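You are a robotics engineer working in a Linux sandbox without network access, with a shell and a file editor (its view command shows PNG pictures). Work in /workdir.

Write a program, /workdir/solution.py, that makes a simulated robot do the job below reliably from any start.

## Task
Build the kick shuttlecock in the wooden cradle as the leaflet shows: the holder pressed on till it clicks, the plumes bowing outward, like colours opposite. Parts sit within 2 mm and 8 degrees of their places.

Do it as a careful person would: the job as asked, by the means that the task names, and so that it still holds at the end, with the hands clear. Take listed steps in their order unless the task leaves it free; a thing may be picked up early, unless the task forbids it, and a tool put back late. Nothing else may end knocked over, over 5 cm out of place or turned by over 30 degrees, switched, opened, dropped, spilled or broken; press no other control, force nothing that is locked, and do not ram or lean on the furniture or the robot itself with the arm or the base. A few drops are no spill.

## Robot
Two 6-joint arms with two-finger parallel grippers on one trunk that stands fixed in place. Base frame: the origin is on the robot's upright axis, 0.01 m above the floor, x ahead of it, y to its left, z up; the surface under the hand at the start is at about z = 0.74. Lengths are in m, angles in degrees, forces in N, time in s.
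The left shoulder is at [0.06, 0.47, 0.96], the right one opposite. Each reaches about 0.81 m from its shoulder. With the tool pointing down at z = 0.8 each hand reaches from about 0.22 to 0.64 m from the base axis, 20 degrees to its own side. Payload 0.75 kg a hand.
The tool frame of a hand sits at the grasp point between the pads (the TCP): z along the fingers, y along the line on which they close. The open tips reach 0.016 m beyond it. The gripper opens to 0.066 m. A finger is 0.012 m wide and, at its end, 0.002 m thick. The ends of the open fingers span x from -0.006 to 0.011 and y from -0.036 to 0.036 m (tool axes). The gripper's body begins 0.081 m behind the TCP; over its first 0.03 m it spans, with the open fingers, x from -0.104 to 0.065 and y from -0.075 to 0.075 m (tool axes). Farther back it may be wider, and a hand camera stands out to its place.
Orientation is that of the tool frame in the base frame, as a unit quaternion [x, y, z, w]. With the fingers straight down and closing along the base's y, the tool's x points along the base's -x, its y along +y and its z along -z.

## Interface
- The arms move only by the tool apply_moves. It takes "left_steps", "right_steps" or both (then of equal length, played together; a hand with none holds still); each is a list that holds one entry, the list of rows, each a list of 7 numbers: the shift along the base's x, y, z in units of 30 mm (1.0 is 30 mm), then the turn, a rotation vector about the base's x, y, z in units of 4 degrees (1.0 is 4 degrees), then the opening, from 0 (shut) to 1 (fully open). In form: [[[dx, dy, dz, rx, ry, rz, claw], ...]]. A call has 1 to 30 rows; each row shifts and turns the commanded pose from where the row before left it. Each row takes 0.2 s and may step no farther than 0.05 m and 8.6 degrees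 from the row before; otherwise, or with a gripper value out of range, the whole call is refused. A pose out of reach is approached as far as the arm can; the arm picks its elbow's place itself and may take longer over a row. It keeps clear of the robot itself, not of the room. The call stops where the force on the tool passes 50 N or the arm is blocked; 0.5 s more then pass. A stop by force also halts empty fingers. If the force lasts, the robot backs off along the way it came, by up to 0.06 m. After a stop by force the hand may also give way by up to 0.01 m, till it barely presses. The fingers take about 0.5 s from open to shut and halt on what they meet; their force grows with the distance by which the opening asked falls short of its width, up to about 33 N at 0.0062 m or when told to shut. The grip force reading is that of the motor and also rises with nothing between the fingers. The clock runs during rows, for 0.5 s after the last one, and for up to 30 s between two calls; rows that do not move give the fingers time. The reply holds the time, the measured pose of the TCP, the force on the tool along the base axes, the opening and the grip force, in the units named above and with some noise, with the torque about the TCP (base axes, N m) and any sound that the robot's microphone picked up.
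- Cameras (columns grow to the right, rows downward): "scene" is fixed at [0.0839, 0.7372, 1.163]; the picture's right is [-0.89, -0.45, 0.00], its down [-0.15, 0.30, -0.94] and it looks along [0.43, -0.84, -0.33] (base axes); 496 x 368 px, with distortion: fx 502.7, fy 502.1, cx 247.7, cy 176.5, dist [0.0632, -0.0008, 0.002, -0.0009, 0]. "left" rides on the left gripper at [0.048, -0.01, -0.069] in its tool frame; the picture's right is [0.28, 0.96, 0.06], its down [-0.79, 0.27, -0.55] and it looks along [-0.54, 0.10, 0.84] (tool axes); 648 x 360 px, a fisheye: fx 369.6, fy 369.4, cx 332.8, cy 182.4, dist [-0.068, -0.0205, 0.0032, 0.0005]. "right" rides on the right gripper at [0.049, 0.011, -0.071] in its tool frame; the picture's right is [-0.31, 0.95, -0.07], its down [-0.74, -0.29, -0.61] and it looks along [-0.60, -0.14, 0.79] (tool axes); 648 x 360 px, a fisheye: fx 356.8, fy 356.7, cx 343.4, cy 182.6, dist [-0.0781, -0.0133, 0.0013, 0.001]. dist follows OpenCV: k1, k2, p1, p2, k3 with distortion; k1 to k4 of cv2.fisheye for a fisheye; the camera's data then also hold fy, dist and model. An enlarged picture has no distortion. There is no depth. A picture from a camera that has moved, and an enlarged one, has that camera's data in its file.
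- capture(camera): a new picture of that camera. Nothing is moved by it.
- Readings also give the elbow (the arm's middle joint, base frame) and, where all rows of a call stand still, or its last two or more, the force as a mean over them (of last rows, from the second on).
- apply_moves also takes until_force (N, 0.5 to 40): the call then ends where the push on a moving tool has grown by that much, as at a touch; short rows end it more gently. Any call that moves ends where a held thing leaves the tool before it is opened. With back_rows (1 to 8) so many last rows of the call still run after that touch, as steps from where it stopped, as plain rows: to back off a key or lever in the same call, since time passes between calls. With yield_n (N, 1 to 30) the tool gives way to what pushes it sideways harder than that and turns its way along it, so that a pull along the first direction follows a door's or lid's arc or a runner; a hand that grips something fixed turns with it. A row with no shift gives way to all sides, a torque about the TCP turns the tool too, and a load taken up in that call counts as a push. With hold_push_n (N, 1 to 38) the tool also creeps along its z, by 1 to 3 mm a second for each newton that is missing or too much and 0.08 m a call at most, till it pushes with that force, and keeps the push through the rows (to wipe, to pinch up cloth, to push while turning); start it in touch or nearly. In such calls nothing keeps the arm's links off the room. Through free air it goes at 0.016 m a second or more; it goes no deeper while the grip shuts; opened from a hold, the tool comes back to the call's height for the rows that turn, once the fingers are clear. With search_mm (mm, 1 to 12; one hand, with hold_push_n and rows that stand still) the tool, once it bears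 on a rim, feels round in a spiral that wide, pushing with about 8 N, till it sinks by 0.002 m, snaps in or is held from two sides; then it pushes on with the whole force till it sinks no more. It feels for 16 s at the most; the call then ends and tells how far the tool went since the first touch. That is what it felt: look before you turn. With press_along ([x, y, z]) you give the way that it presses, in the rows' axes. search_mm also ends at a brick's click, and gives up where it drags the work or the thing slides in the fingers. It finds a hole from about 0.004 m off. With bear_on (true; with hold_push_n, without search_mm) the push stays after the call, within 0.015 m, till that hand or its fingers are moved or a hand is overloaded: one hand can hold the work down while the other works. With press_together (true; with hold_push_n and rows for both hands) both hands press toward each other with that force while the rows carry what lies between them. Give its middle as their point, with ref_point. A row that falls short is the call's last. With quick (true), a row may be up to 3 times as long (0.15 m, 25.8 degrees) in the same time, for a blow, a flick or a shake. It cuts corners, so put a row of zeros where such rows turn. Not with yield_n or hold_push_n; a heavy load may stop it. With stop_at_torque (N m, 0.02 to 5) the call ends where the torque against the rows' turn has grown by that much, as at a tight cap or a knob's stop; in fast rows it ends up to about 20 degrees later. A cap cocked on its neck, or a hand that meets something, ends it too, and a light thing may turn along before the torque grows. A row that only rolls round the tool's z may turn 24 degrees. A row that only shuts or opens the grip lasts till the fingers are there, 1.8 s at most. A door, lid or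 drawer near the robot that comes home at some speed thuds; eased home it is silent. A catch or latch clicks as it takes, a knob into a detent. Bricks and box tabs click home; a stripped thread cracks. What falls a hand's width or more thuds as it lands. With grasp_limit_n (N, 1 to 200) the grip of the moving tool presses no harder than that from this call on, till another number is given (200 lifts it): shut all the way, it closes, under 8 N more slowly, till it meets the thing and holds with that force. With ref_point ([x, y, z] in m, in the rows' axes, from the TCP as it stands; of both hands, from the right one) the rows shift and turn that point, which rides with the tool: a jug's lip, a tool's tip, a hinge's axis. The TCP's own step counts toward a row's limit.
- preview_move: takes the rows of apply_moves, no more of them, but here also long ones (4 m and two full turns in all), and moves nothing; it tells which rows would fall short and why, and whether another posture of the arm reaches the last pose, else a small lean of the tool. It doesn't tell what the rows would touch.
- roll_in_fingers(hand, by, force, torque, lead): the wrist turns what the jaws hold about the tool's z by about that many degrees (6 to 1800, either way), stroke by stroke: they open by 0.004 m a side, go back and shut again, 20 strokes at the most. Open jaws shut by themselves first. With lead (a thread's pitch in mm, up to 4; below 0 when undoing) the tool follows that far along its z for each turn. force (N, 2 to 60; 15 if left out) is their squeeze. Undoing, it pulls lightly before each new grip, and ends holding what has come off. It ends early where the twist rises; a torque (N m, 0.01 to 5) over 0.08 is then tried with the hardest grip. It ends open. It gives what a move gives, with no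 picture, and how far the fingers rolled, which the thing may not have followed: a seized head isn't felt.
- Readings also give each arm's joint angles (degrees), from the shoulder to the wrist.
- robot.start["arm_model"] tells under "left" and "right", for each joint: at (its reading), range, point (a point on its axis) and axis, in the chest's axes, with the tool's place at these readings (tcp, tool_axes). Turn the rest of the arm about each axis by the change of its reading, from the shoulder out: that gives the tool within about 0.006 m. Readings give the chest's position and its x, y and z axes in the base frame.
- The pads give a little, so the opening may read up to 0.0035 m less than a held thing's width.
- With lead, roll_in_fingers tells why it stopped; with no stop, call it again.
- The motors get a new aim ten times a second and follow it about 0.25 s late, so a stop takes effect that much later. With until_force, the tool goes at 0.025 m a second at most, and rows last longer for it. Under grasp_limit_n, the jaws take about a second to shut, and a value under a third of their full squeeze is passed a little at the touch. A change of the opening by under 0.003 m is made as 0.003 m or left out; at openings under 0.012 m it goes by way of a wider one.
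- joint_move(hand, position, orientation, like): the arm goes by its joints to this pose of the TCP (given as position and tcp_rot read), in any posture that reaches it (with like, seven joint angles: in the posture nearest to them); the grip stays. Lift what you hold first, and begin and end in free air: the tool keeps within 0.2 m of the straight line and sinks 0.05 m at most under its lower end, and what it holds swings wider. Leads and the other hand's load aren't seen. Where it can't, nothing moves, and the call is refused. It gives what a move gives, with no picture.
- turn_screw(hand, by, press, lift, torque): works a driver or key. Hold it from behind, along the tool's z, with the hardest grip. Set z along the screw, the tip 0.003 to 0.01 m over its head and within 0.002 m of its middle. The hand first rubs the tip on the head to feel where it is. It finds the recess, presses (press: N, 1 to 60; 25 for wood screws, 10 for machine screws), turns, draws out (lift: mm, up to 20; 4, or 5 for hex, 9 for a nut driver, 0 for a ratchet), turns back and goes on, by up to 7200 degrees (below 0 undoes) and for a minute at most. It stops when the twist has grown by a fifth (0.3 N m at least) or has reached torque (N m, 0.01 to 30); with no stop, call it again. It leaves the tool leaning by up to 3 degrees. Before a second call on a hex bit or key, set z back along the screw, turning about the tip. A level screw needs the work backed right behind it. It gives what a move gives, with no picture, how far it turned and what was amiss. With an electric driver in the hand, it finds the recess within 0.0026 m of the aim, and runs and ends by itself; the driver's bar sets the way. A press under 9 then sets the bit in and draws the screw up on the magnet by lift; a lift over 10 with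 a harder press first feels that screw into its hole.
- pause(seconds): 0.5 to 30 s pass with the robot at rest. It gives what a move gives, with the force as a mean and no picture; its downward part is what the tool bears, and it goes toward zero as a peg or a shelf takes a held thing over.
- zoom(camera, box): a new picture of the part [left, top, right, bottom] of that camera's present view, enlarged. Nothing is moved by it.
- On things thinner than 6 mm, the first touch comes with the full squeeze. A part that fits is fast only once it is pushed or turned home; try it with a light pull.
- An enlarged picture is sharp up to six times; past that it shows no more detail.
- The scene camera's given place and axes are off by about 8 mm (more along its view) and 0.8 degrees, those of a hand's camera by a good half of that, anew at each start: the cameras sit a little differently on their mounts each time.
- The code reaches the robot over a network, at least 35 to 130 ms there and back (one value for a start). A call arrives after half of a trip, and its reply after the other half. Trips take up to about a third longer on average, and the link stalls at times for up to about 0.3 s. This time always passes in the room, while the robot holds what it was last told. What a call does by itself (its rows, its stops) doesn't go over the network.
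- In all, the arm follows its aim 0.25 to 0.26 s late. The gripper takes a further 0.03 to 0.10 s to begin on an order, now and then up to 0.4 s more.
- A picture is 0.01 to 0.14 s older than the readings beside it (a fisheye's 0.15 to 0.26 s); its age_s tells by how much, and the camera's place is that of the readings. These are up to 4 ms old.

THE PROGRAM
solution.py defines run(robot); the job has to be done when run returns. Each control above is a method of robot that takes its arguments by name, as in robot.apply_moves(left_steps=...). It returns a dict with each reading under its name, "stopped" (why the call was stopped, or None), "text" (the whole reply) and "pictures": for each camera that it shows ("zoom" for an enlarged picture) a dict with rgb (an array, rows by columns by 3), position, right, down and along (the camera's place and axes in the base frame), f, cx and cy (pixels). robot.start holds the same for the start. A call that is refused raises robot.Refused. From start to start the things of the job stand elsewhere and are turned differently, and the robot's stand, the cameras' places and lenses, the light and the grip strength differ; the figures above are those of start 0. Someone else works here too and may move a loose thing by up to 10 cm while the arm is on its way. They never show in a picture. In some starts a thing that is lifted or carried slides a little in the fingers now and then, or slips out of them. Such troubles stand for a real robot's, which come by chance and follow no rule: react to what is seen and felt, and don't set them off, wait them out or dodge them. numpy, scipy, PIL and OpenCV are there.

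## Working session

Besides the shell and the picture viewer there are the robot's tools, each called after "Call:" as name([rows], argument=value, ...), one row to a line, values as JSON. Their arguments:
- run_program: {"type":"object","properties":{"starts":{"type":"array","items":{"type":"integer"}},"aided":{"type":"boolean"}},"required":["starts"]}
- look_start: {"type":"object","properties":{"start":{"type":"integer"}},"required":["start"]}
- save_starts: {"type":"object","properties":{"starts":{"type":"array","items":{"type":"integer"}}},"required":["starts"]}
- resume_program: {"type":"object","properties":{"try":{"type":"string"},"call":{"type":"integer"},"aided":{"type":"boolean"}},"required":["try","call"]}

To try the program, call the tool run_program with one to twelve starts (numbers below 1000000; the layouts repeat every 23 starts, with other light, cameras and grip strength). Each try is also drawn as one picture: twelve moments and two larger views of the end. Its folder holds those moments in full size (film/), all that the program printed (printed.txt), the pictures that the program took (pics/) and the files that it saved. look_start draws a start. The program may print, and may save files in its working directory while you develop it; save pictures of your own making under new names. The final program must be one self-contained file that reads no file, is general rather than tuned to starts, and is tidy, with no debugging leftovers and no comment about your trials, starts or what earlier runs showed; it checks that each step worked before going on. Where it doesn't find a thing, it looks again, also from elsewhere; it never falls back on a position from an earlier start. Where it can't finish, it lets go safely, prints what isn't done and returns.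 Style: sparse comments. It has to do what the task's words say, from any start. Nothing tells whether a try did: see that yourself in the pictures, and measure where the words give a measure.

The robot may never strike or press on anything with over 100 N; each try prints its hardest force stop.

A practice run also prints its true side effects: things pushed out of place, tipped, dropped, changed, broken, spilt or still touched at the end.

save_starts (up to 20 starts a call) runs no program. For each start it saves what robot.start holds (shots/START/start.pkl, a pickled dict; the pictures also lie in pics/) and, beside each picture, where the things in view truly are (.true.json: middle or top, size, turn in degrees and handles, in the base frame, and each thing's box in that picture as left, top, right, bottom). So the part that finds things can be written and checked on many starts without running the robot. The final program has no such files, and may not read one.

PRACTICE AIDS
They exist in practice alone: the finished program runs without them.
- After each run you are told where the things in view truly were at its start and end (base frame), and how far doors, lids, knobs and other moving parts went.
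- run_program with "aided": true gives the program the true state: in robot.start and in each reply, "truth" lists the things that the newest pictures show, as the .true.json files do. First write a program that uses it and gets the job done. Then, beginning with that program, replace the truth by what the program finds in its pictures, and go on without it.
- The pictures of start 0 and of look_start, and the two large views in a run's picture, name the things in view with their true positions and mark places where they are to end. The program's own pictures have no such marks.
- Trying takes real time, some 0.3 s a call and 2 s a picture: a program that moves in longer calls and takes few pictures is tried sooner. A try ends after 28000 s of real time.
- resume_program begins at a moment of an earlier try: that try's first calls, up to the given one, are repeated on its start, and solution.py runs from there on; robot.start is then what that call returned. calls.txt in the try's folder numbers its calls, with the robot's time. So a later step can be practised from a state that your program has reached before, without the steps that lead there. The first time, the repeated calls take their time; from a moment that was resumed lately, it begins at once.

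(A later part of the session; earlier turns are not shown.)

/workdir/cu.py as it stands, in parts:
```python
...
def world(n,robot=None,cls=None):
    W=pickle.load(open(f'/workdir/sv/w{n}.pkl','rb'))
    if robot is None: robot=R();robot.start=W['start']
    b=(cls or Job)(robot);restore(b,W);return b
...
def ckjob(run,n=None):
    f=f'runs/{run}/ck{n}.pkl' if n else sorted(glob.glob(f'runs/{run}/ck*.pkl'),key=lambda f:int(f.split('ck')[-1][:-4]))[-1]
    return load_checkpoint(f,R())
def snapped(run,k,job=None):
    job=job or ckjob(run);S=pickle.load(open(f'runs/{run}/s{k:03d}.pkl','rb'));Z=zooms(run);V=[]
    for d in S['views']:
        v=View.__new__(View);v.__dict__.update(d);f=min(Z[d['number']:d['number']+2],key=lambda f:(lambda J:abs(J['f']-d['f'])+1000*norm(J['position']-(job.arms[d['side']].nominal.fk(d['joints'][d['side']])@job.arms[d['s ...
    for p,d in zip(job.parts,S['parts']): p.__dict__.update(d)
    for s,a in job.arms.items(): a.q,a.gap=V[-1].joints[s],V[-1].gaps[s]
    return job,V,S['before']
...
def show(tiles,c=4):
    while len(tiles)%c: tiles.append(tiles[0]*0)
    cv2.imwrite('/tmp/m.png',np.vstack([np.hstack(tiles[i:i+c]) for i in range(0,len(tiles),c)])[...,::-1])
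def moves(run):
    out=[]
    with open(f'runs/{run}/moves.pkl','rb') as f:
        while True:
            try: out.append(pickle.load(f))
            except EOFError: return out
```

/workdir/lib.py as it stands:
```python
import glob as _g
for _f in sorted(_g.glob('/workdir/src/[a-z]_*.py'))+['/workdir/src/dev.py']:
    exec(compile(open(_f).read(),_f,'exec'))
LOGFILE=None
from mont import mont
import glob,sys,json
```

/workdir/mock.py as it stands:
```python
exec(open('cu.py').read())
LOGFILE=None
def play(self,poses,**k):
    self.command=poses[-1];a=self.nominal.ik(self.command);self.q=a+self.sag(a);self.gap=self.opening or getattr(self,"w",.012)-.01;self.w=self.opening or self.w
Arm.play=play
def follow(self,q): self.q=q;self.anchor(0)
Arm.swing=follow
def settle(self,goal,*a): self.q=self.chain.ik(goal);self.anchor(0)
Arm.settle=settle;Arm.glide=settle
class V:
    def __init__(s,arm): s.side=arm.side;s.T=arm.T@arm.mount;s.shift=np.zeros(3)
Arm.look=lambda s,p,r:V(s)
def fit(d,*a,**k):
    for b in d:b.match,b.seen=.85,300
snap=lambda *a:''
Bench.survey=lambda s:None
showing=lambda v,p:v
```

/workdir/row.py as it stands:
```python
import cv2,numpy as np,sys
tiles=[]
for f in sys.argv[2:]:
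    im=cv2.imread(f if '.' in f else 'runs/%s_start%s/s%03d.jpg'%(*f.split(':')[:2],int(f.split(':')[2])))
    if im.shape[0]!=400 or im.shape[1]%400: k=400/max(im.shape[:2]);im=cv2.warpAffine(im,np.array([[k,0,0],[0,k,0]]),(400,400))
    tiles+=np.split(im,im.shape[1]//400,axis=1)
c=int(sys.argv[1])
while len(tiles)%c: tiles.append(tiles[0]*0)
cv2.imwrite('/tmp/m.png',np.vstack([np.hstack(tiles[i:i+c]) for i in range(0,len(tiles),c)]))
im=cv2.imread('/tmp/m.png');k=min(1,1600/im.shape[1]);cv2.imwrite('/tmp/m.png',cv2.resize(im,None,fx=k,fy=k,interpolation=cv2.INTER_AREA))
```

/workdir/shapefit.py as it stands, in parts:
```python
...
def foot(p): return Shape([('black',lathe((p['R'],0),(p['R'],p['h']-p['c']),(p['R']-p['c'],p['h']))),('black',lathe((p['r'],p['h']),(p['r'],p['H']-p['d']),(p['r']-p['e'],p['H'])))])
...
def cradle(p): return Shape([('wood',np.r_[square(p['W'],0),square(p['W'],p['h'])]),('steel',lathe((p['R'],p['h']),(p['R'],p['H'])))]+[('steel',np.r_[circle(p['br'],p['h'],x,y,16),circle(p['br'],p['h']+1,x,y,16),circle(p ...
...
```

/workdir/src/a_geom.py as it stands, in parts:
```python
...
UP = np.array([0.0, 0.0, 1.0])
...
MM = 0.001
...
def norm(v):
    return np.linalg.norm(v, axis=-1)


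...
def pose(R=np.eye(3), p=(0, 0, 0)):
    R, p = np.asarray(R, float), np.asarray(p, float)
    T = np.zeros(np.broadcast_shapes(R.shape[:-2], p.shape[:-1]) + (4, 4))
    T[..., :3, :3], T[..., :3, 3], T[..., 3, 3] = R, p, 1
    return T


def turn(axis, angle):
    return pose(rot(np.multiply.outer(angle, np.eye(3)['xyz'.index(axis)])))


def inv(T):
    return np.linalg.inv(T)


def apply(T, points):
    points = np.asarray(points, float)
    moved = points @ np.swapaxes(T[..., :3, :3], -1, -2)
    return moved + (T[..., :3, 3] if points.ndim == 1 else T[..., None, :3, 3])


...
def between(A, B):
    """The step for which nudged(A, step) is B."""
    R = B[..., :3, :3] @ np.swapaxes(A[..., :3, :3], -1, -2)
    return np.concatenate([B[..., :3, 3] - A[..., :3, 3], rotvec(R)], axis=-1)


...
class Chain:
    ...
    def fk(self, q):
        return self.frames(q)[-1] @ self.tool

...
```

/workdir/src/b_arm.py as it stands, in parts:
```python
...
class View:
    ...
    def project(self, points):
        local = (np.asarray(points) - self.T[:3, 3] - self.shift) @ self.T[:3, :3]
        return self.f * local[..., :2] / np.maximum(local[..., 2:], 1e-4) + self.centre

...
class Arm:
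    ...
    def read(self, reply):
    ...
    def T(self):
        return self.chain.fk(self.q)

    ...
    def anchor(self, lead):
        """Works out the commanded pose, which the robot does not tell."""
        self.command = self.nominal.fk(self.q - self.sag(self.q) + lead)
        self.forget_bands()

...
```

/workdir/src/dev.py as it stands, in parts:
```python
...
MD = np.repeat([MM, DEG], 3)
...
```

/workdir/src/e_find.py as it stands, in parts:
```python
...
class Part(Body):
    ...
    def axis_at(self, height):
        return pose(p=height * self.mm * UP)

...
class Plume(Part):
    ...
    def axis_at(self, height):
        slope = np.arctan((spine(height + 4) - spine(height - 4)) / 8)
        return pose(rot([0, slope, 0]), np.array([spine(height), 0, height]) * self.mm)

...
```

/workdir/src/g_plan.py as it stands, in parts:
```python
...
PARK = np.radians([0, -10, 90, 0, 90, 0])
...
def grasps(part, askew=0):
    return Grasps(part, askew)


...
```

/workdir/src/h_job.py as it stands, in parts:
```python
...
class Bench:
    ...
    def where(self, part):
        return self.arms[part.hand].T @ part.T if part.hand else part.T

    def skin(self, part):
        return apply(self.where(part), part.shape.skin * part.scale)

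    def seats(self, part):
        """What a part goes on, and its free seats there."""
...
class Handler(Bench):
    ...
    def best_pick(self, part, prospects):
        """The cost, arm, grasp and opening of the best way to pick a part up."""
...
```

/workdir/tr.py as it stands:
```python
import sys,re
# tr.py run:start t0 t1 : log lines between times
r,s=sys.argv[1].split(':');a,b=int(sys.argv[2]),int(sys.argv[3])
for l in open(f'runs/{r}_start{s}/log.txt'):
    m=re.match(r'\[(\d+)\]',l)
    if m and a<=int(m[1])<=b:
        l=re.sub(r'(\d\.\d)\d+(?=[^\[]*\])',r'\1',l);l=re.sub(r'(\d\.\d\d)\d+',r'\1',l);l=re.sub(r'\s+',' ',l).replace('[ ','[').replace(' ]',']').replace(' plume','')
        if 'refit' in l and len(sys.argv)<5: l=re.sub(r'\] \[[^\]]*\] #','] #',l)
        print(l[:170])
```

```bash
cd /workdir; python tr.py 039:17 700 850; grep -A7 ' stack' runs/039_start17/log.txt | cut -c1-120; ls runs/039_start17/film
```

```text
[707] refit feather holder 0.79 381 0 [0.6 0.6 0.7] #54 
[707] off [0.3 0.2 10.6 -1.1 0.3 -0.9] [-2.6 -1.6 -0.4] [0.2 -0.1 18.6] 
[713] refit feather holder 0.77 288 0 [0.7 0.5 0.7] #55 
[713] off [1.5 1.5 8.5 0.0 -0.0 -0.8] [1.3 1.8 8.3] [0.2 -0.3 18.3] 
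[719] refit feather holder 0.80 294 0 [0.7 0.6 0.7] #56 
[719] off [0.8 -0.2 16.9 -3.4 5.3 -1.5] [-2.6 -2.2 -1.3] [0.4 -0.2 18.7] 
[719] path left 20 -0.59 [20. 20.] 
[747] refit feather holder 0.81 385 0 [0.6 0.7 0.7] #57 
[747] off [0.9 0.7 17.2 -4.6 5.3 -1.4] [-2.6 -2.2 -1.3] [0.4 -0.3 18.5] 
[771] refit feather holder 0.79 385 0 [0.6 0.6 0.7] #58 
[771] off [-0.3 -0.3 10.8 0.0 -0.0 -0.2] [-0.2 -0.7 -0.3] [0.3 -0.1 18.6] 
[777] refit feather holder 0.78 315 0 [0.6 0.6 0.7] #59 
[777] off [0.4 0.1 6.4 1.9 -1.0 -0.0] [3.5 2.2 6.] [0.7 -0.1 18.3] 
[786] pressed 16 [1. 0.6 16.9] [491.4 -151.7 830.3] 
[802] pressed 24 [1.2 1.3 20.5] [490.7 -152.2 829.1] 
[823] NOTE 489.8 None snap 
[823] pressed 32 [4.1 3. 23.4] [489.8 -152.7 824.5] 
[846] refit feather holder 0.71 365 0 [0.7 0.6 0.7] #60 
[846] off [0.4 0.2 0.5 2.8 -3.1 0.0] 
[846] CHECKPOINT 309 done feather holder 
[847] direct [1.7 0.3] 
[849] pick pink right 0.77 0.01 [1.8 0. 45.5] [-0.0 0.0 -1.] [40.4 39.4 86.1 4.6 56. 101.0] 
[850] path left 14 -1.16 [20. 20.] 
[1643]   stack #147
[1643]     green plume 0.793 343.4 [-0.68  0.75  0.73  4.22  4.09  0.43]
[1643]     green plume 0.774 297.704 [ 0.64 -0.25  1.01  0.35 -4.38 -0.16]
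[1643]     pink plume 0.753 416.703 [ 0.31 -0.57  0.9  -4.43 -2.31 -0.68]
[1643]     pink plume 0.725 285.787 [ 0.28  0.76  0.92  4.29 -3.69  0.81]
[1643]     feather holder 0.733 176.146 [-1.12  0.3   0.91  2.04 -2.01  3.09]
[1648] CHECKPOINT 717 survey 2 of 22 views
00_0s.png
01_43s.png
02_84s.png
03_139s.png
04_200s.png
05_290s.png
06_416s.png
07_586s.png
08_816s.png
09_958s.png
10_1130s.png
11_1307s.png
```

```bash
cd /workdir; python row.py 4 039:17:54 039:17:55 039:17:59 039:17:60
```

```text
(no output)
```

View /tmp/m.png

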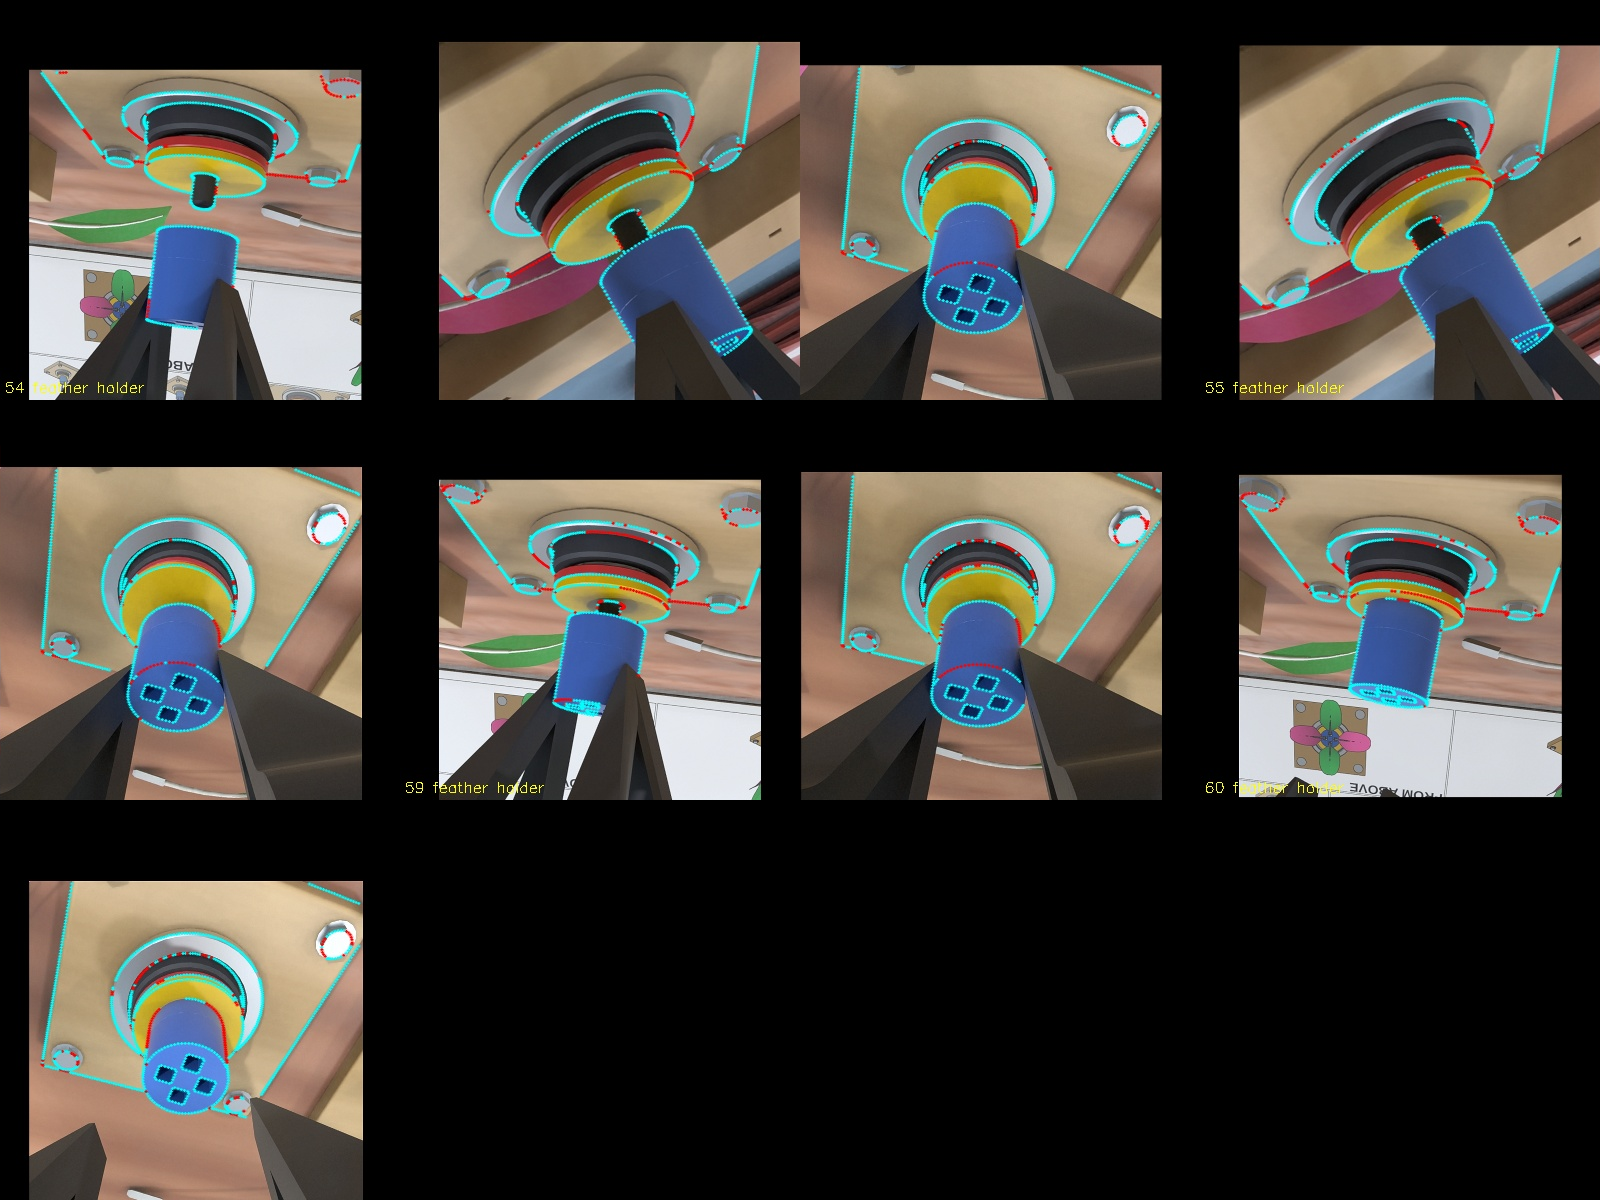

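```bash
cd /workdir; cat > t59.py <<'E'
exec(open('cu.py').read())
LOGFILE=None
for k in (59,60,66,70):
    job,V,before=snapped('039_start17',k)
    c=inv(job.cradle.T)
    print(k,[ (p.name,(between(pose(),c@job.where(p))/MD).round(1).tolist()) for p in (job.foot,job.yellow,job.holder)])
job,V,before=snapped('039_start17',60)
j2,V2,_=snapped('039_start17',59)
def crop(v,j):
    uv=v.project([j.foot.T[:3,3]+.015*UP])[0];r=.032*v.f/norm(v.T[:3,3]-j.foot.T[:3,3]);k=250/r
    return cv2.warpAffine(v.rgb,np.array([[-k,0,250+uv[0]*k],[0,-k,250+uv[1]*k]]),(500,500),flags=cv2.INTER_CUBIC)
show([crop(V2[0],j2),crop(V[0],job)],2)
for m in moves('039_start17'):
    if 298<=m['n']<=308: print(m['n'],m['kind'],(between(job.cradle.T@turn('y',np.pi),job.arms[m['side']].chain.fk(m['q']))/MD).round(1),m['wrench'])
E
OMP_NUM_THREADS=1 python t59.py
```

```text
59 [('rubber foot', [-0.1, 0.5, 12.9, 0.3, -0.9, -0.0]), ('yellow disc', [-0.4, 1.0, 27.1, -0.0, 0.2, 0.0]), ('feather holder', [-0.2, 0.6, 37.0, 2.2, -1.9, -0.1])]
60 [('rubber foot', [-0.2, -0.5, 12.9, 0.3, -0.9, -0.0]), ('yellow disc', [-0.6, -0.1, 27.2, 0.6, -0.8, 0.0]), ('feather holder', [-0.0, -0.4, 31.1, 3.1, -4.0, 0.0])]
66 [('rubber foot', [-0.1, -0.5, 12.9, 0.3, -0.8, -0.0]), ('yellow disc', [-0.3, 0.1, 27.1, 0.7, -1.1, 0.0]), ('feather holder', [0.1, -0.3, 30.9, 3.3, -4.1, 0.1])]
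70 [('rubber foot', [-0.1, -0.4, 12.9, 0.2, -0.8, -0.0]), ('yellow disc', [-0.4, 0.3, 27.1, 0.3, -1.4, 0.0]), ('feather holder', [0.1, -0.3, 31.2, 3.1, -4.3, 0.2])]
300 press [ -0.7  -0.7  66.5   2.1 -17.1  31.8] [ 1.    0.6  16.9   0.04  0.03  0.03]
301 press [ -0.7  -0.6  66.3   2.1 -17.1  32. ] [ 2.1   2.7   3.9  -0.07  0.13 -0.05]
302 press [ -1.3  -1.2  65.3   2.1 -16.8  31.7] [ 1.2   1.3  20.5   0.22 -0.3   0.01]
303 press [ -1.   -1.1  65.8   2.1 -16.8  31.9] [ 3.2   2.8   4.6  -0.06  0.12 -0.07]
304 press [ -2.2  -1.7  60.7   1.9 -16.3  31.8] [ 4.1   3.   23.4   0.2  -0.18  0.03]
305 press [ -2.   -1.7  61.1   1.8 -16.4  32.1] [ 2.4   2.6   1.4  -0.07  0.13  0.03]
306 grip [ -2.3  -1.9  60.6   1.8 -16.4  31.9] [ 3.5   3.2  -1.3  -0.06  0.09  0.  ]
307 glide [-14.4  -7.1 104.7   1.8 -16.2  32. ] [ 5.3   3.8  -1.9   0.04 -0.04 -0.02]
```

View /tmp/m.png

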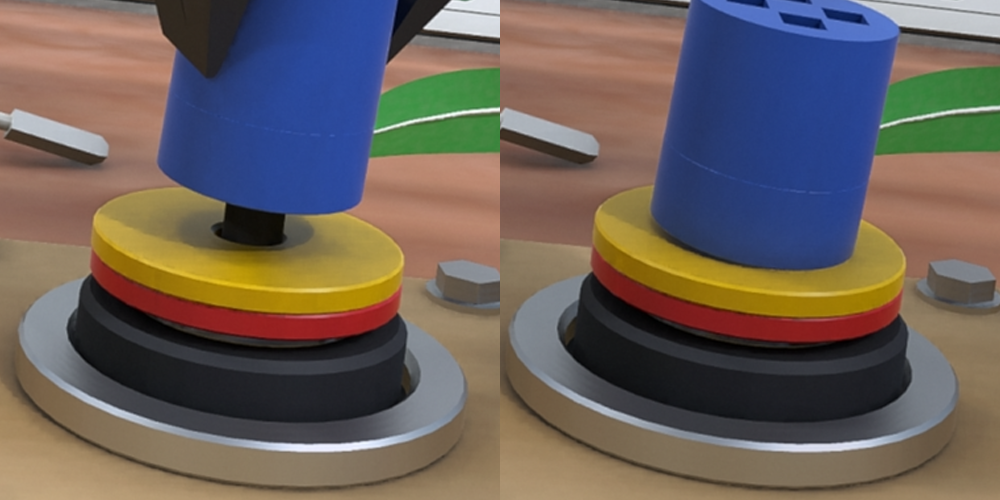

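```bash
cd /workdir; for s in 3 13 10; do echo == $s; grep -E 'pick|TROUBLE|NOTE|CHECKPOINT.*done|handover' runs/039_start$s/log.txt | sed -E 's/ +/ /g; s/([0-9]\.[0-9])[0-9]+/\1/g' | sed -n '/done feather/,$p' | cut -c1-150; done
```

```text
== 3
[866] CHECKPOINT 310 done feather holder
[869] pick pink plume right 0.9 0.0 [ 1.8 0. 44.8] [-0.1 0.6 -0.7] [ 35.0 42.5 93.1 62.6 48.6 -13.7]
[936] CHECKPOINT 355 done pink plume
[939] pick pink plume left 3.1 0.0 [ 0.2 0. 29.5] [ 0.0 0.2 -0.9] [66.8 49.3 68.0 -5.8 74.0 72.1]
[973] handover 1.2 [ 63.9 56.3 78.0 -154.1 56.8 111.3 ] [ 16.3 15.0 122.8 99.2 72.5 38.7] [ 0.4 -0.1 0.9 ] [ 37.7 0. 122.3 ]
[1067] CHECKPOINT 441 done pink plume
[1120] pick green plume left 11.2 0.0 [ 0. 0. 11.2] [ 0.6 -0.0 -0.7] [ 54.8 46.4 83.1 -55.8 36.5 -139.2]
[1155] NOTE 859.6 stopped in row 2 (left hand): the force on the tool passed its limit at 50 N (the readings are from after the stop); the commanded p
[1155] TROUBLE the left arm was stopped: stopped in row 2 (left hand): the force on the tool passed its limit at 50 N (the readings are from after the
[1272] pick green plume left 12.2 0.0 [ 0. 0. 11.2] [ 0.6 -0.0 -0.7] [ 54.8 47.0 81.3 -54.7 36.8 39.7 ]
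[1300] TROUBLE the green plume is not where it was expected build>mount>pick>close_on
[1398] pick green plume left 10.2 0.0 [ 0. 0. 11.2] [ 0.6 -0.0 -0.7] [ 55.2 45.9 84.0 -57.2 34.8 -140.6]
[1428] handover 1.2 [ 34.7 41.4 65.3 81.5 53.3 -73.1] [ 25.5 32.1 103.0 94.6 67.9 115.2] [ 0.4 -0.0 1. ] [ 37.7 0. 122.3 ]
[1550] CHECKPOINT 662 done green plume
[1551] pick green plume right 15.8 0.0 [ 3.1 0. 53. ] [ 0.5 0.4 -0.6] [35.1 69.0 39.8 11.8 27.0 98.4]
[1569] handover 0.8 [ 23.3 38.3 102.3 95.0 79.6 88.3 ] [ 61.0 41.4 60.2 -12.6 46.5 -67.5] [ 0.4 -0.1 0.9] [ 0.2 0. 29.5]
[1598] handover 1.2 [48.8 31.3 79.5 55.5 41.2 4.8] [ 19.6 44.9 95.8 107.2 96.8 -84.7] [ 0.3 -0.0 0.9] [ 27.4 0. 109.0]
[1675] TROUBLE the feather holder is not where it was expected build>mount>insert>step>measure
[1745] CHECKPOINT 775 done green plume
[1816] TROUBLE the feather holder has not stayed in its place build
[1903] pick pink plume left 1.2 0.0 [ 1.8 0. 44.8] [-0.0 -0.9 -0.3] [ 20.2 47.8 84.6 87.9 65.7 -124.9]
[2059] pick green plume left 0.6 0.0 [ 1.8 0. 44.8] [-0.1 -0.9 -0.3] [21.1 51.6 74.4 78.7 67.9 73.4]
[2199] pick green plume left 0.3 0.0 [ 1.8 0. 44.8] [ 0.0 -0.8 -0.4] [23.7 40.6 93.3 86.6 52.3 38.3]
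[2313] pick feather holder left 0.9 0.0 [ 0. 0. 17.3] [-0.0 -0.4 -0.8] [ 31.7 45.2 72.2 34.5 52.6 -83.3]
[2397] TROUBLE the rubber foot is not where it was expected build>mount>insert>new_view>measure
[2556] TROUBLE the rubber foot is not where it was expected build>mount>insert>new_view>measure
[3047] CHECKPOINT 1164 done feather holder
[3049] pick pink plume left 0.3 0.0 [ 1.8 0. 44.8] [-0.0 -0.8 -0.5] [24.8 43.6 82.8 72.9 55.1 62.6]
[3120] CHECKPOINT 1204 done pink plume
[3120] pick pink plume left 1.8 0.0 [ 0.2 0. 29.5] [ 0.5 0.3 -0.7] [ 59.5 32.7 111.4 -49.4 52.1 -26.4]
[3203] CHECKPOINT 1264 done pink plume
[3204] pick green plume left 5.3 0.0 [ 37.7 0. 122.3 ] [ 0.2 -0.3 -0.9] [ 8.6 18.3 134.7 63.2 18.8 43.2]
[3329] CHECKPOINT 1309 done green plume
[3330] pick green plume left 2.9 0.0 [ 27.4 0. 109.0] [ 0.6 -0.3 -0.6] [ 52.4 28.6 135.5 -147.6 35.9 -156.9]
[3341] TROUBLE the green plume is not where it was expected build>mount>pick>close_on
[3410] pick green plume left 1.5 0.0 [ 1.8 0. 44.8] [ 0.6 0.2 -0.7] [ 53.8 37.4 104.0 -60.4 43.2 -60.8]
[3491] CHECKPOINT 1409 done green plume
== 13
[761] CHECKPOINT 275 done feather holder
[763] pick pink plume left 0.5 0.0 [ 1.7 0. 42.4] [ 0.5 0.1 -0.8] [ 60.4 44.2 85.8 -45.5 48.3 110.3]
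[883] CHECKPOINT 328 done pink plume
[887] pick pink plume right 2.8 0.0 [ 0.2 0. 27.9] [ 0.2 -0.0 -0.9] [ 57.4 33.0 103.4 -20.7 40.5 -9.5]
[917] handover 1.2 [ 22.2 26.0 82.8 70.6 86.8 -33.0] [ 40.5 41.5 63.8 106.6 51.3 -64.2] [ 0.4 -0.1 1.0] [18.0 0. 89.6]
[1020] CHECKPOINT 410 done pink plume
[1070] pick green plume right 5.6 0.0 [ 1.7 0. 42.4] [ 0.2 0.6 -0.7 ] [ 30.8 39.3 106.1 99.1 25.0 -48.9]
[1099] handover 1.0 [ 24.0 36.1 99.2 85.7 63.5 -114.0] [ 63.8 40.8 63.9 -49.8 49.1 -37.7] [ 0.4 -0.1 0.8] [ 35.6 0. 115.6]
[1232] CHECKPOINT 500 done green plume
[1276] pick green plume left 12.6 0.0 [ 0.2 0. 27.9] [-0.0 -0.7 -0.6] [ 29.3 56.4 67.5 61.8 48.7 -82.4]
[1314] NOTE 974.0 stopped in row 11 (left hand): the force on the tool passed its limit at 50 N (the readings are from after the stop); the commanded 
[1314] TROUBLE the left arm was stopped: stopped in row 11 (left hand): the force on the tool passed its limit at 50 N (the readings are from after th
[1323] handover 1.0 [ 68.2 47.3 60.6 -50.0 33.6 2.1] [11.2 39.9 92.4 69.2 89.2 -5.0] [ 0.3 -0.1 0.9] [18.0 0. 89.6]
[1508] CHECKPOINT 591 done green plume
== 10
[795] CHECKPOINT 302 done feather holder
[797] pick pink plume right 0.7 0.0 [ 1.8 -0. 44.7] [ 0.5 0.0 -0.8] [ 69.9 45.9 81.5 -41.3 49.9 -17.4]
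[872] CHECKPOINT 346 done pink plume
[879] pick pink plume right 4.8 0.0 [ 1.8 0. 44.7] [ 0.0 0.5 -0.8] [22.9 50.2 71.8 35.8 52.9 1.0]
[902] handover 1.3 [ 39. 30.4 67.2 41.5 52.6 -109.0] [ 35.2 41.6 91.7 126.1 82.5 1.0] [ 0.4 -0.0 1.0] [ 0. 0. 11.1]
[934] handover 1.2 [ 29.5 15.9 97.7 45.8 48.3 -102.4] [ 67.8 48.2 73.7 -125.2 54.0 26.5] [0.4 0.1 0.9] [ 1.8 0. 44.7]
[1069] CHECKPOINT 446 done pink plume
[1112] pick green plume right 5.7 0.0 [ 0.2 0. 29.5] [ 0.0 0.7 -0.6] [ 32.2 57.0 63.8 55.0 46.4 -67.5]
[1151] handover 1.0 [ 12.6 29.4 105.7 80.9 71.1 -144.7] [ 70.6 51.0 74.5 -132.1 50.9 31.6] [ 0.4 -0.1 0.9] [ 27.3 0. 108.8]
[1278] CHECKPOINT 527 done green plume
[1284] pick green plume right 14.1 0.0 [ 3.1 0. 52.9] [ 0.2 0.5 -0.8] [ 35.6 59.3 54.2 22.1 39.8 -46.2]
[1309] handover 1.2 [ 20.9 18.0 99.2 58.8 67.7 -75.1] [ 49.8 37.1 80.2 108.1 35.1 -112.6] [ 0.4 -0.1 0.9] [ 27.3 0. 108.8]
[1405] CHECKPOINT 594 done green plume
```

```bash
cd /workdir; cat > t60.py <<'E'
exec(open('mock.py').read())
LOGFILE='/tmp/t60.log'
for n in sys.argv[1:]:
    b=world(n)
    for a in b.arms.values(): a.q=PARK;a.anchor(0)
    def costs(ps): return [round(float(b.best_pick(p,{a:grasps(p).held_cost for a in b.arms.values()})[0]),1) for p in ps]
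    d=[int(norm(b.skin(p)[:,:2]-b.cradle.T[:2,3]).min()/MM) for p in b.plumes]
    ds=[int(norm(apply(p.T,p.axis_at(30)[:3,3])[:2]-b.cradle.T[:2,3])/MM) for p in b.plumes]
    t=time.time();c0=costs(b.plumes);t=time.time()-t
    for p in b.order[:5]:
        base,s=b.seats(p);p.T=base.T@s[0];p.seat=s[0]
    c1=costs(b.plumes)
    for p in b.order[5:7]:
        base,s=b.seats(p);p.T=base.T@s[0];p.seat=s[0]
    c2=[]
    for p,o in (b.plumes[2:],b.plumes[:1:-1]):
        T=o.T;base,s=b.seats(o);o.T=base.T@s[s[:,0,3].argmax()];c2+=costs([p]);o.T=T
    print(n,d,ds,c0,c1,c2,round(t),flush=True)
E
(OMP_NUM_THREADS=1 python t60.py 0 1 2 3 4 5 6 7 8 9 > /tmp/a1 &  OMP_NUM_THREADS=1 python t60.py 10 12 13 14 15 16 17 18 19 > /tmp/a2; wait); cat /tmp/a1 /tmp/a2
```

```text
0 [164, 95, 217, 235] [165, 98, 287, 247] [9.1, 1.1, 0.4, 1.3] [9.1, 1.1, 0.4, 1.3] [0.4, 1.3] 11
1 [153, 83, 33, 99] [163, 85, 55, 118] [0.5, 0.5, 1.3, 0.8] [0.5, 0.5, 1.3, 1.0] [1.4, 0.6] 6
2 [48, 187, 155, 69] [71, 209, 234, 75] [0.5, 0.9, 0.7, 0.7] [0.5, 0.9, 0.7, 0.7] [0.7, 1.3] 5
3 [124, 146, 160, 34] [231, 199, 175, 50] [0.6, 0.4, 10.4, 2.0] [0.5, 0.4, 10.1, 2.0] [12.2, 6.4] 15
4 [81, 101, 176, 138] [90, 120, 284, 147] [1.9, 0.5, 0.4, 3.6] [1.7, 0.5, 0.4, 3.2] [0.4, 3.2] 12
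5 [116, 39, 177, 192] [141, 42, 237, 202] [1.0, 1.3, 3.0, 0.5] [1.0, 1.3, 2.8, 0.5] [5.5, 0.5] 7
6 [86, 179, 64, 192] [109, 197, 74, 216] [1.5, 0.4, 1.1, 3.4] [1.6, 0.4, 1.1, 3.4] [1.8, 3.4] 6
7 [69, 117, 109, 88] [88, 122, 120, 122] [0.5, 1.0, 0.8, 0.5] [0.5, 2.0, 0.8, 0.5] [0.5, 0.5] 4
8 [172, 106, 65, 219] [232, 122, 116, 259] [2.9, 1.9, 3.1, 0.7] [2.9, 1.9, 3.1, 0.7] [3.4, 0.7] 8
9 [45, 45, 142, 238] [101, 47, 168, 254] [1.0, 1.2, 0.4, 0.8] [1.0, 1.2, 0.4, 0.8] [0.4, 0.8] 4
10 [131, 164, 52, 69] [138, 178, 56, 86] [0.5, 0.8, 1.3, 2.4] [0.5, 0.8, 1.4, 2.4] [2.4, 12.2] 8
12 [52, 170, 161, 185] [100, 269, 173, 245] [0.2, 1.7, 0.5, 0.7] [0.2, 1.7, 0.5, 0.7] [0.6, 0.7] 4
13 [44, 168, 34, 152] [63, 220, 40, 160] [0.2, 0.5, 1.9, 0.9] [0.2, 0.5, 3.0, 0.9] [9.1, 0.8] 5
14 [177, 212, 63, 118] [187, 217, 71, 144] [0.5, 2.4, 0.4, 1.4] [0.5, 2.4, 0.4, 1.4] [0.4, 1.4] 7
15 [82, 225, 192, 127] [164, 231, 231, 156] [0.5, 0.5, 0.4, 0.4] [0.5, 0.5, 0.4, 0.4] [0.4, 0.5] 4
16 [202, 96, 65, 199] [223, 101, 75, 221] [0.6, 0.4, 1.4, 0.9] [0.6, 0.5, 1.3, 0.9] [1.3, 0.9] 4
17 [102, 62, 130, 151] [209, 87, 134, 229] [0.7, 0.5, 0.7, 0.3] [0.7, 0.6, 1.3, 0.3] [1.4, 0.3] 6
18 [170, 73, 45, 191] [218, 76, 110, 198] [0.5, 0.8, 0.6, 1.7] [0.5, 1.0, 0.6, 1.7] [1.0, 1.8] 5
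19 [138, 143, 53, 58] [206, 214, 104, 65] [2.1, 0.6, 0.5, 0.6] [2.1, 0.6, 0.5, 0.6] [0.6, 0.9] 7
```

```bash
cd /workdir; for s in 3 13; do grep -B7 -E 'TROUBLE the left arm' runs/039_start$s/log.txt | sed -E 's/ +/ /g; s/([0-9]\.[0-9])[0-9]+/\1/g; s/stopped in row.*build>/... build>/' | grep -v NOTE| cut -c1-150; done; grep NOTE runs/039_start13/log.txt | tail -1 | cut -c1-600; cat > t61.py <<'E'
exec(open('cu.py').read())
for r,t in (('039_start3',859.6),('039_start13',974.0)):
    n=[int(l.split()[0]) for l in open(f'runs/{r}/times.txt') if l.split()[4]==str(t)][0]
    job=ckjob(r)
    for m in moves(r):
        if n-7<=m['n']<=n+2:
            T=job.arms[m['side']].chain.fk(m['q']); print(m['n'],m['kind'],m['rows'],((T[:3,3]-job.cradle.T[:3,3])/MM).round(1),m['wrench'][:3])
    print(n)
E
python t61.py
```

```text
[1120] pick green plume left 11.2 0.0 [ 0. 0. 11.2] [ 0.6 -0.0 -0.7] [ 54.8 46.4 83.1 -55.8 36.5 -139.2]
[1135] path left 24 -1.2 [3.8 7.4 ]
[1144] close green plume 0.7 178 [-0.9 0.1 0.7 -0.6 0.6 0.3] #89
[1147] close green plume 0.8 200 [-0.9 0.1 0.0 -1.1 0.2 0.1] #90
[1151] close green plume 0.8 199 [-0.5 0.3 -0.2 -1.4 -0.0 -0.0] #91
[1154] close green plume 0.8 201 [ 0.0 0.2 -0.4 -1.5 -0.2 -0.1] #92
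[1155] TROUBLE the left arm was stopped: ... build>mount>pick>close_on>settle>creep>play
[1276] pick green plume left 12.6 0.0 [ 0.2 0. 27.9] [-0.0 -0.7 -0.6] [ 29.3 56.4 67.5 61.8 48.7 -82.4]
[1277] path right 11 -0.0 [20. 20.]
[1296] close green plume 0.8 192 [-0.0 -0.2 -0.9 -1.5 0.2 0.2] #106
[1301] close green plume 0.4 72 [ 0.0 -0.0 -0.8 -1.7 0.3 -0.0] #107
[1304] close green plume 0.5 62 [ 0.2 0.3 -1.6 -2.7 -0.1 -0.6] #108
[1307] close green plume 0.5 61 [ 0.4 0.5 -1.9 -3.2 -0.3 -0.9] #109
[1314] TROUBLE the left arm was stopped: ... build>mount>pick>glide>play
[1314]   NOTE 974.0 stopped in row 11 (left hand): the force on the tool passed its limit at 50 N (the readings are from after the stop); the commanded pose is now the measured one None
460 creep 2 [-28.  -34.   28.9] [-22.5  19.7  22.4]
461 creep 2 [-28.1 -34.2  28.6] [-23.9  20.   24.1]
462 creep 2 [-28.1 -34.2  28.5] [-26.2  24.   26.6]
463 creep 2 [-28.  -34.2  28.5] [-26.1  21.6  27.6]
464 creep 2 [-27.7 -34.8  28.4] [-19.5  13.   27.5]
466 creep 2 [-27.5 -35.2  28.7] [-29.6  25.4  30.4]
468 glide 15 [-41.3 -34.5  76.3] [ 3.8 -6.5 -3.9]
467
524 creep 2 [40.4 18.7 25.4] [ 3.6 -0.9  5.8]
525 creep 2 [40.5 18.7 25.4] [-6.   4.7  7.4]
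526 creep 2 [40.4 18.7 25.4] [2.6 0.2 7.5]
527 creep 2 [40.3 18.7 25.4] [ 4.1 -0.9  7.5]
528 creep 2 [40.3 18.7 25.4] [ 2.7 -0.8  7.2]
529 grip 3 [38.2 17.8 26.1] [-2.1  1.2  9.6]
531 glide 10 [34.  17.  52.6] [ 6.1 -3.7 -4. ]
530
```

```bash
cd /workdir; sed -n '528,533p' runs/039_start13/calls.txt | cut -c1-200; python tr.py 039:13 1314 1324; python row.py 4 039:13:106 039:13:108 039:13:109 039:13:110 039:3:89 039:3:92; cat > t62.py <<'E'
exec(open('cu.py').read())
F=[]
for r in glob.glob('runs/039_*')+glob.glob('runs/037_*'):
    r=r[5:]
    try: M=moves(r)
    except: continue
    f=[(round(float(norm(m['wrench'][:3]))),m['n']) for m in M if m['kind'] in('creep','glide')]
    F+=[x[0] for x in f]
    print(r,[x for x in f if x[0]>16][:14])
print(np.percentile(F,[50,90,97,99]))
E
python t62.py
```

```text
528 965.3 s apply_moves
529 971.3 s apply_moves
530 974.0 s apply_moves
531 976.6 s apply_moves
532 976.6 s zoom
533 982.2 s apply_moves
[1314] NOTE 974.0 stopped in row 11 (left hand): the force on the tool passed its limit at 50 N (the readings are from after the stop); the commanded pose is now the meas
[1314] TROUBLE the left arm was stopped: stopped in row 11 (left hand): the force on the tool passed its limit at 50 N (the readings are from after the stop); the command
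[1318] refit green 0.68 37 0 [] #110 
[1318] hold 1.6 [-1.3 -1.3 -0.8 -2.5 4.0 0.1] pinch [0.8 2.8 28.6] 
[1322] refit green 0.75 255 0 [] #111 
[1322] hold 1.6 [-1.7 -1.1 -0.2 -1.3 7.0 -0.8] pinch [0.5 4.4 27.7] 
[1323] direct [1.2 1.4] 
[1323] direct or taken inf 3.13 
[1323] handover 1.04 [68.2 47.3 60.6 -50.0 33.6 2.1] [11.2 39.9 92.4 69.2 89.2 -5.0] [0.3 -0.1 0.9] [18.0 0. 89.6] 
039_start12 []
039_start16 []
039_start3 [(37, 460), (39, 461), (44, 462), (44, 463), (36, 464), (49, 466), (18, 529), (20, 530), (21, 531), (22, 532), (20, 533), (37, 535), (34, 536), (17, 537)]
039_start9 []
039_start17 []
039_start19 []
039_start10 []
039_start18 [(19, 900), (21, 901), (20, 902), (22, 903), (20, 904), (17, 1176), (20, 1178), (18, 1179), (23, 1180)]
039_start13 []
039_start4 [(17, 442), (19, 443), (20, 444), (17, 446), (18, 447), (18, 449)]
037_start2 []
037_start0 []
037_start10 []
037_start6 []
037_start8 []
037_start5 []
037_start7 []
037_start1 []
[ 5. 10. 12. 15.]
```

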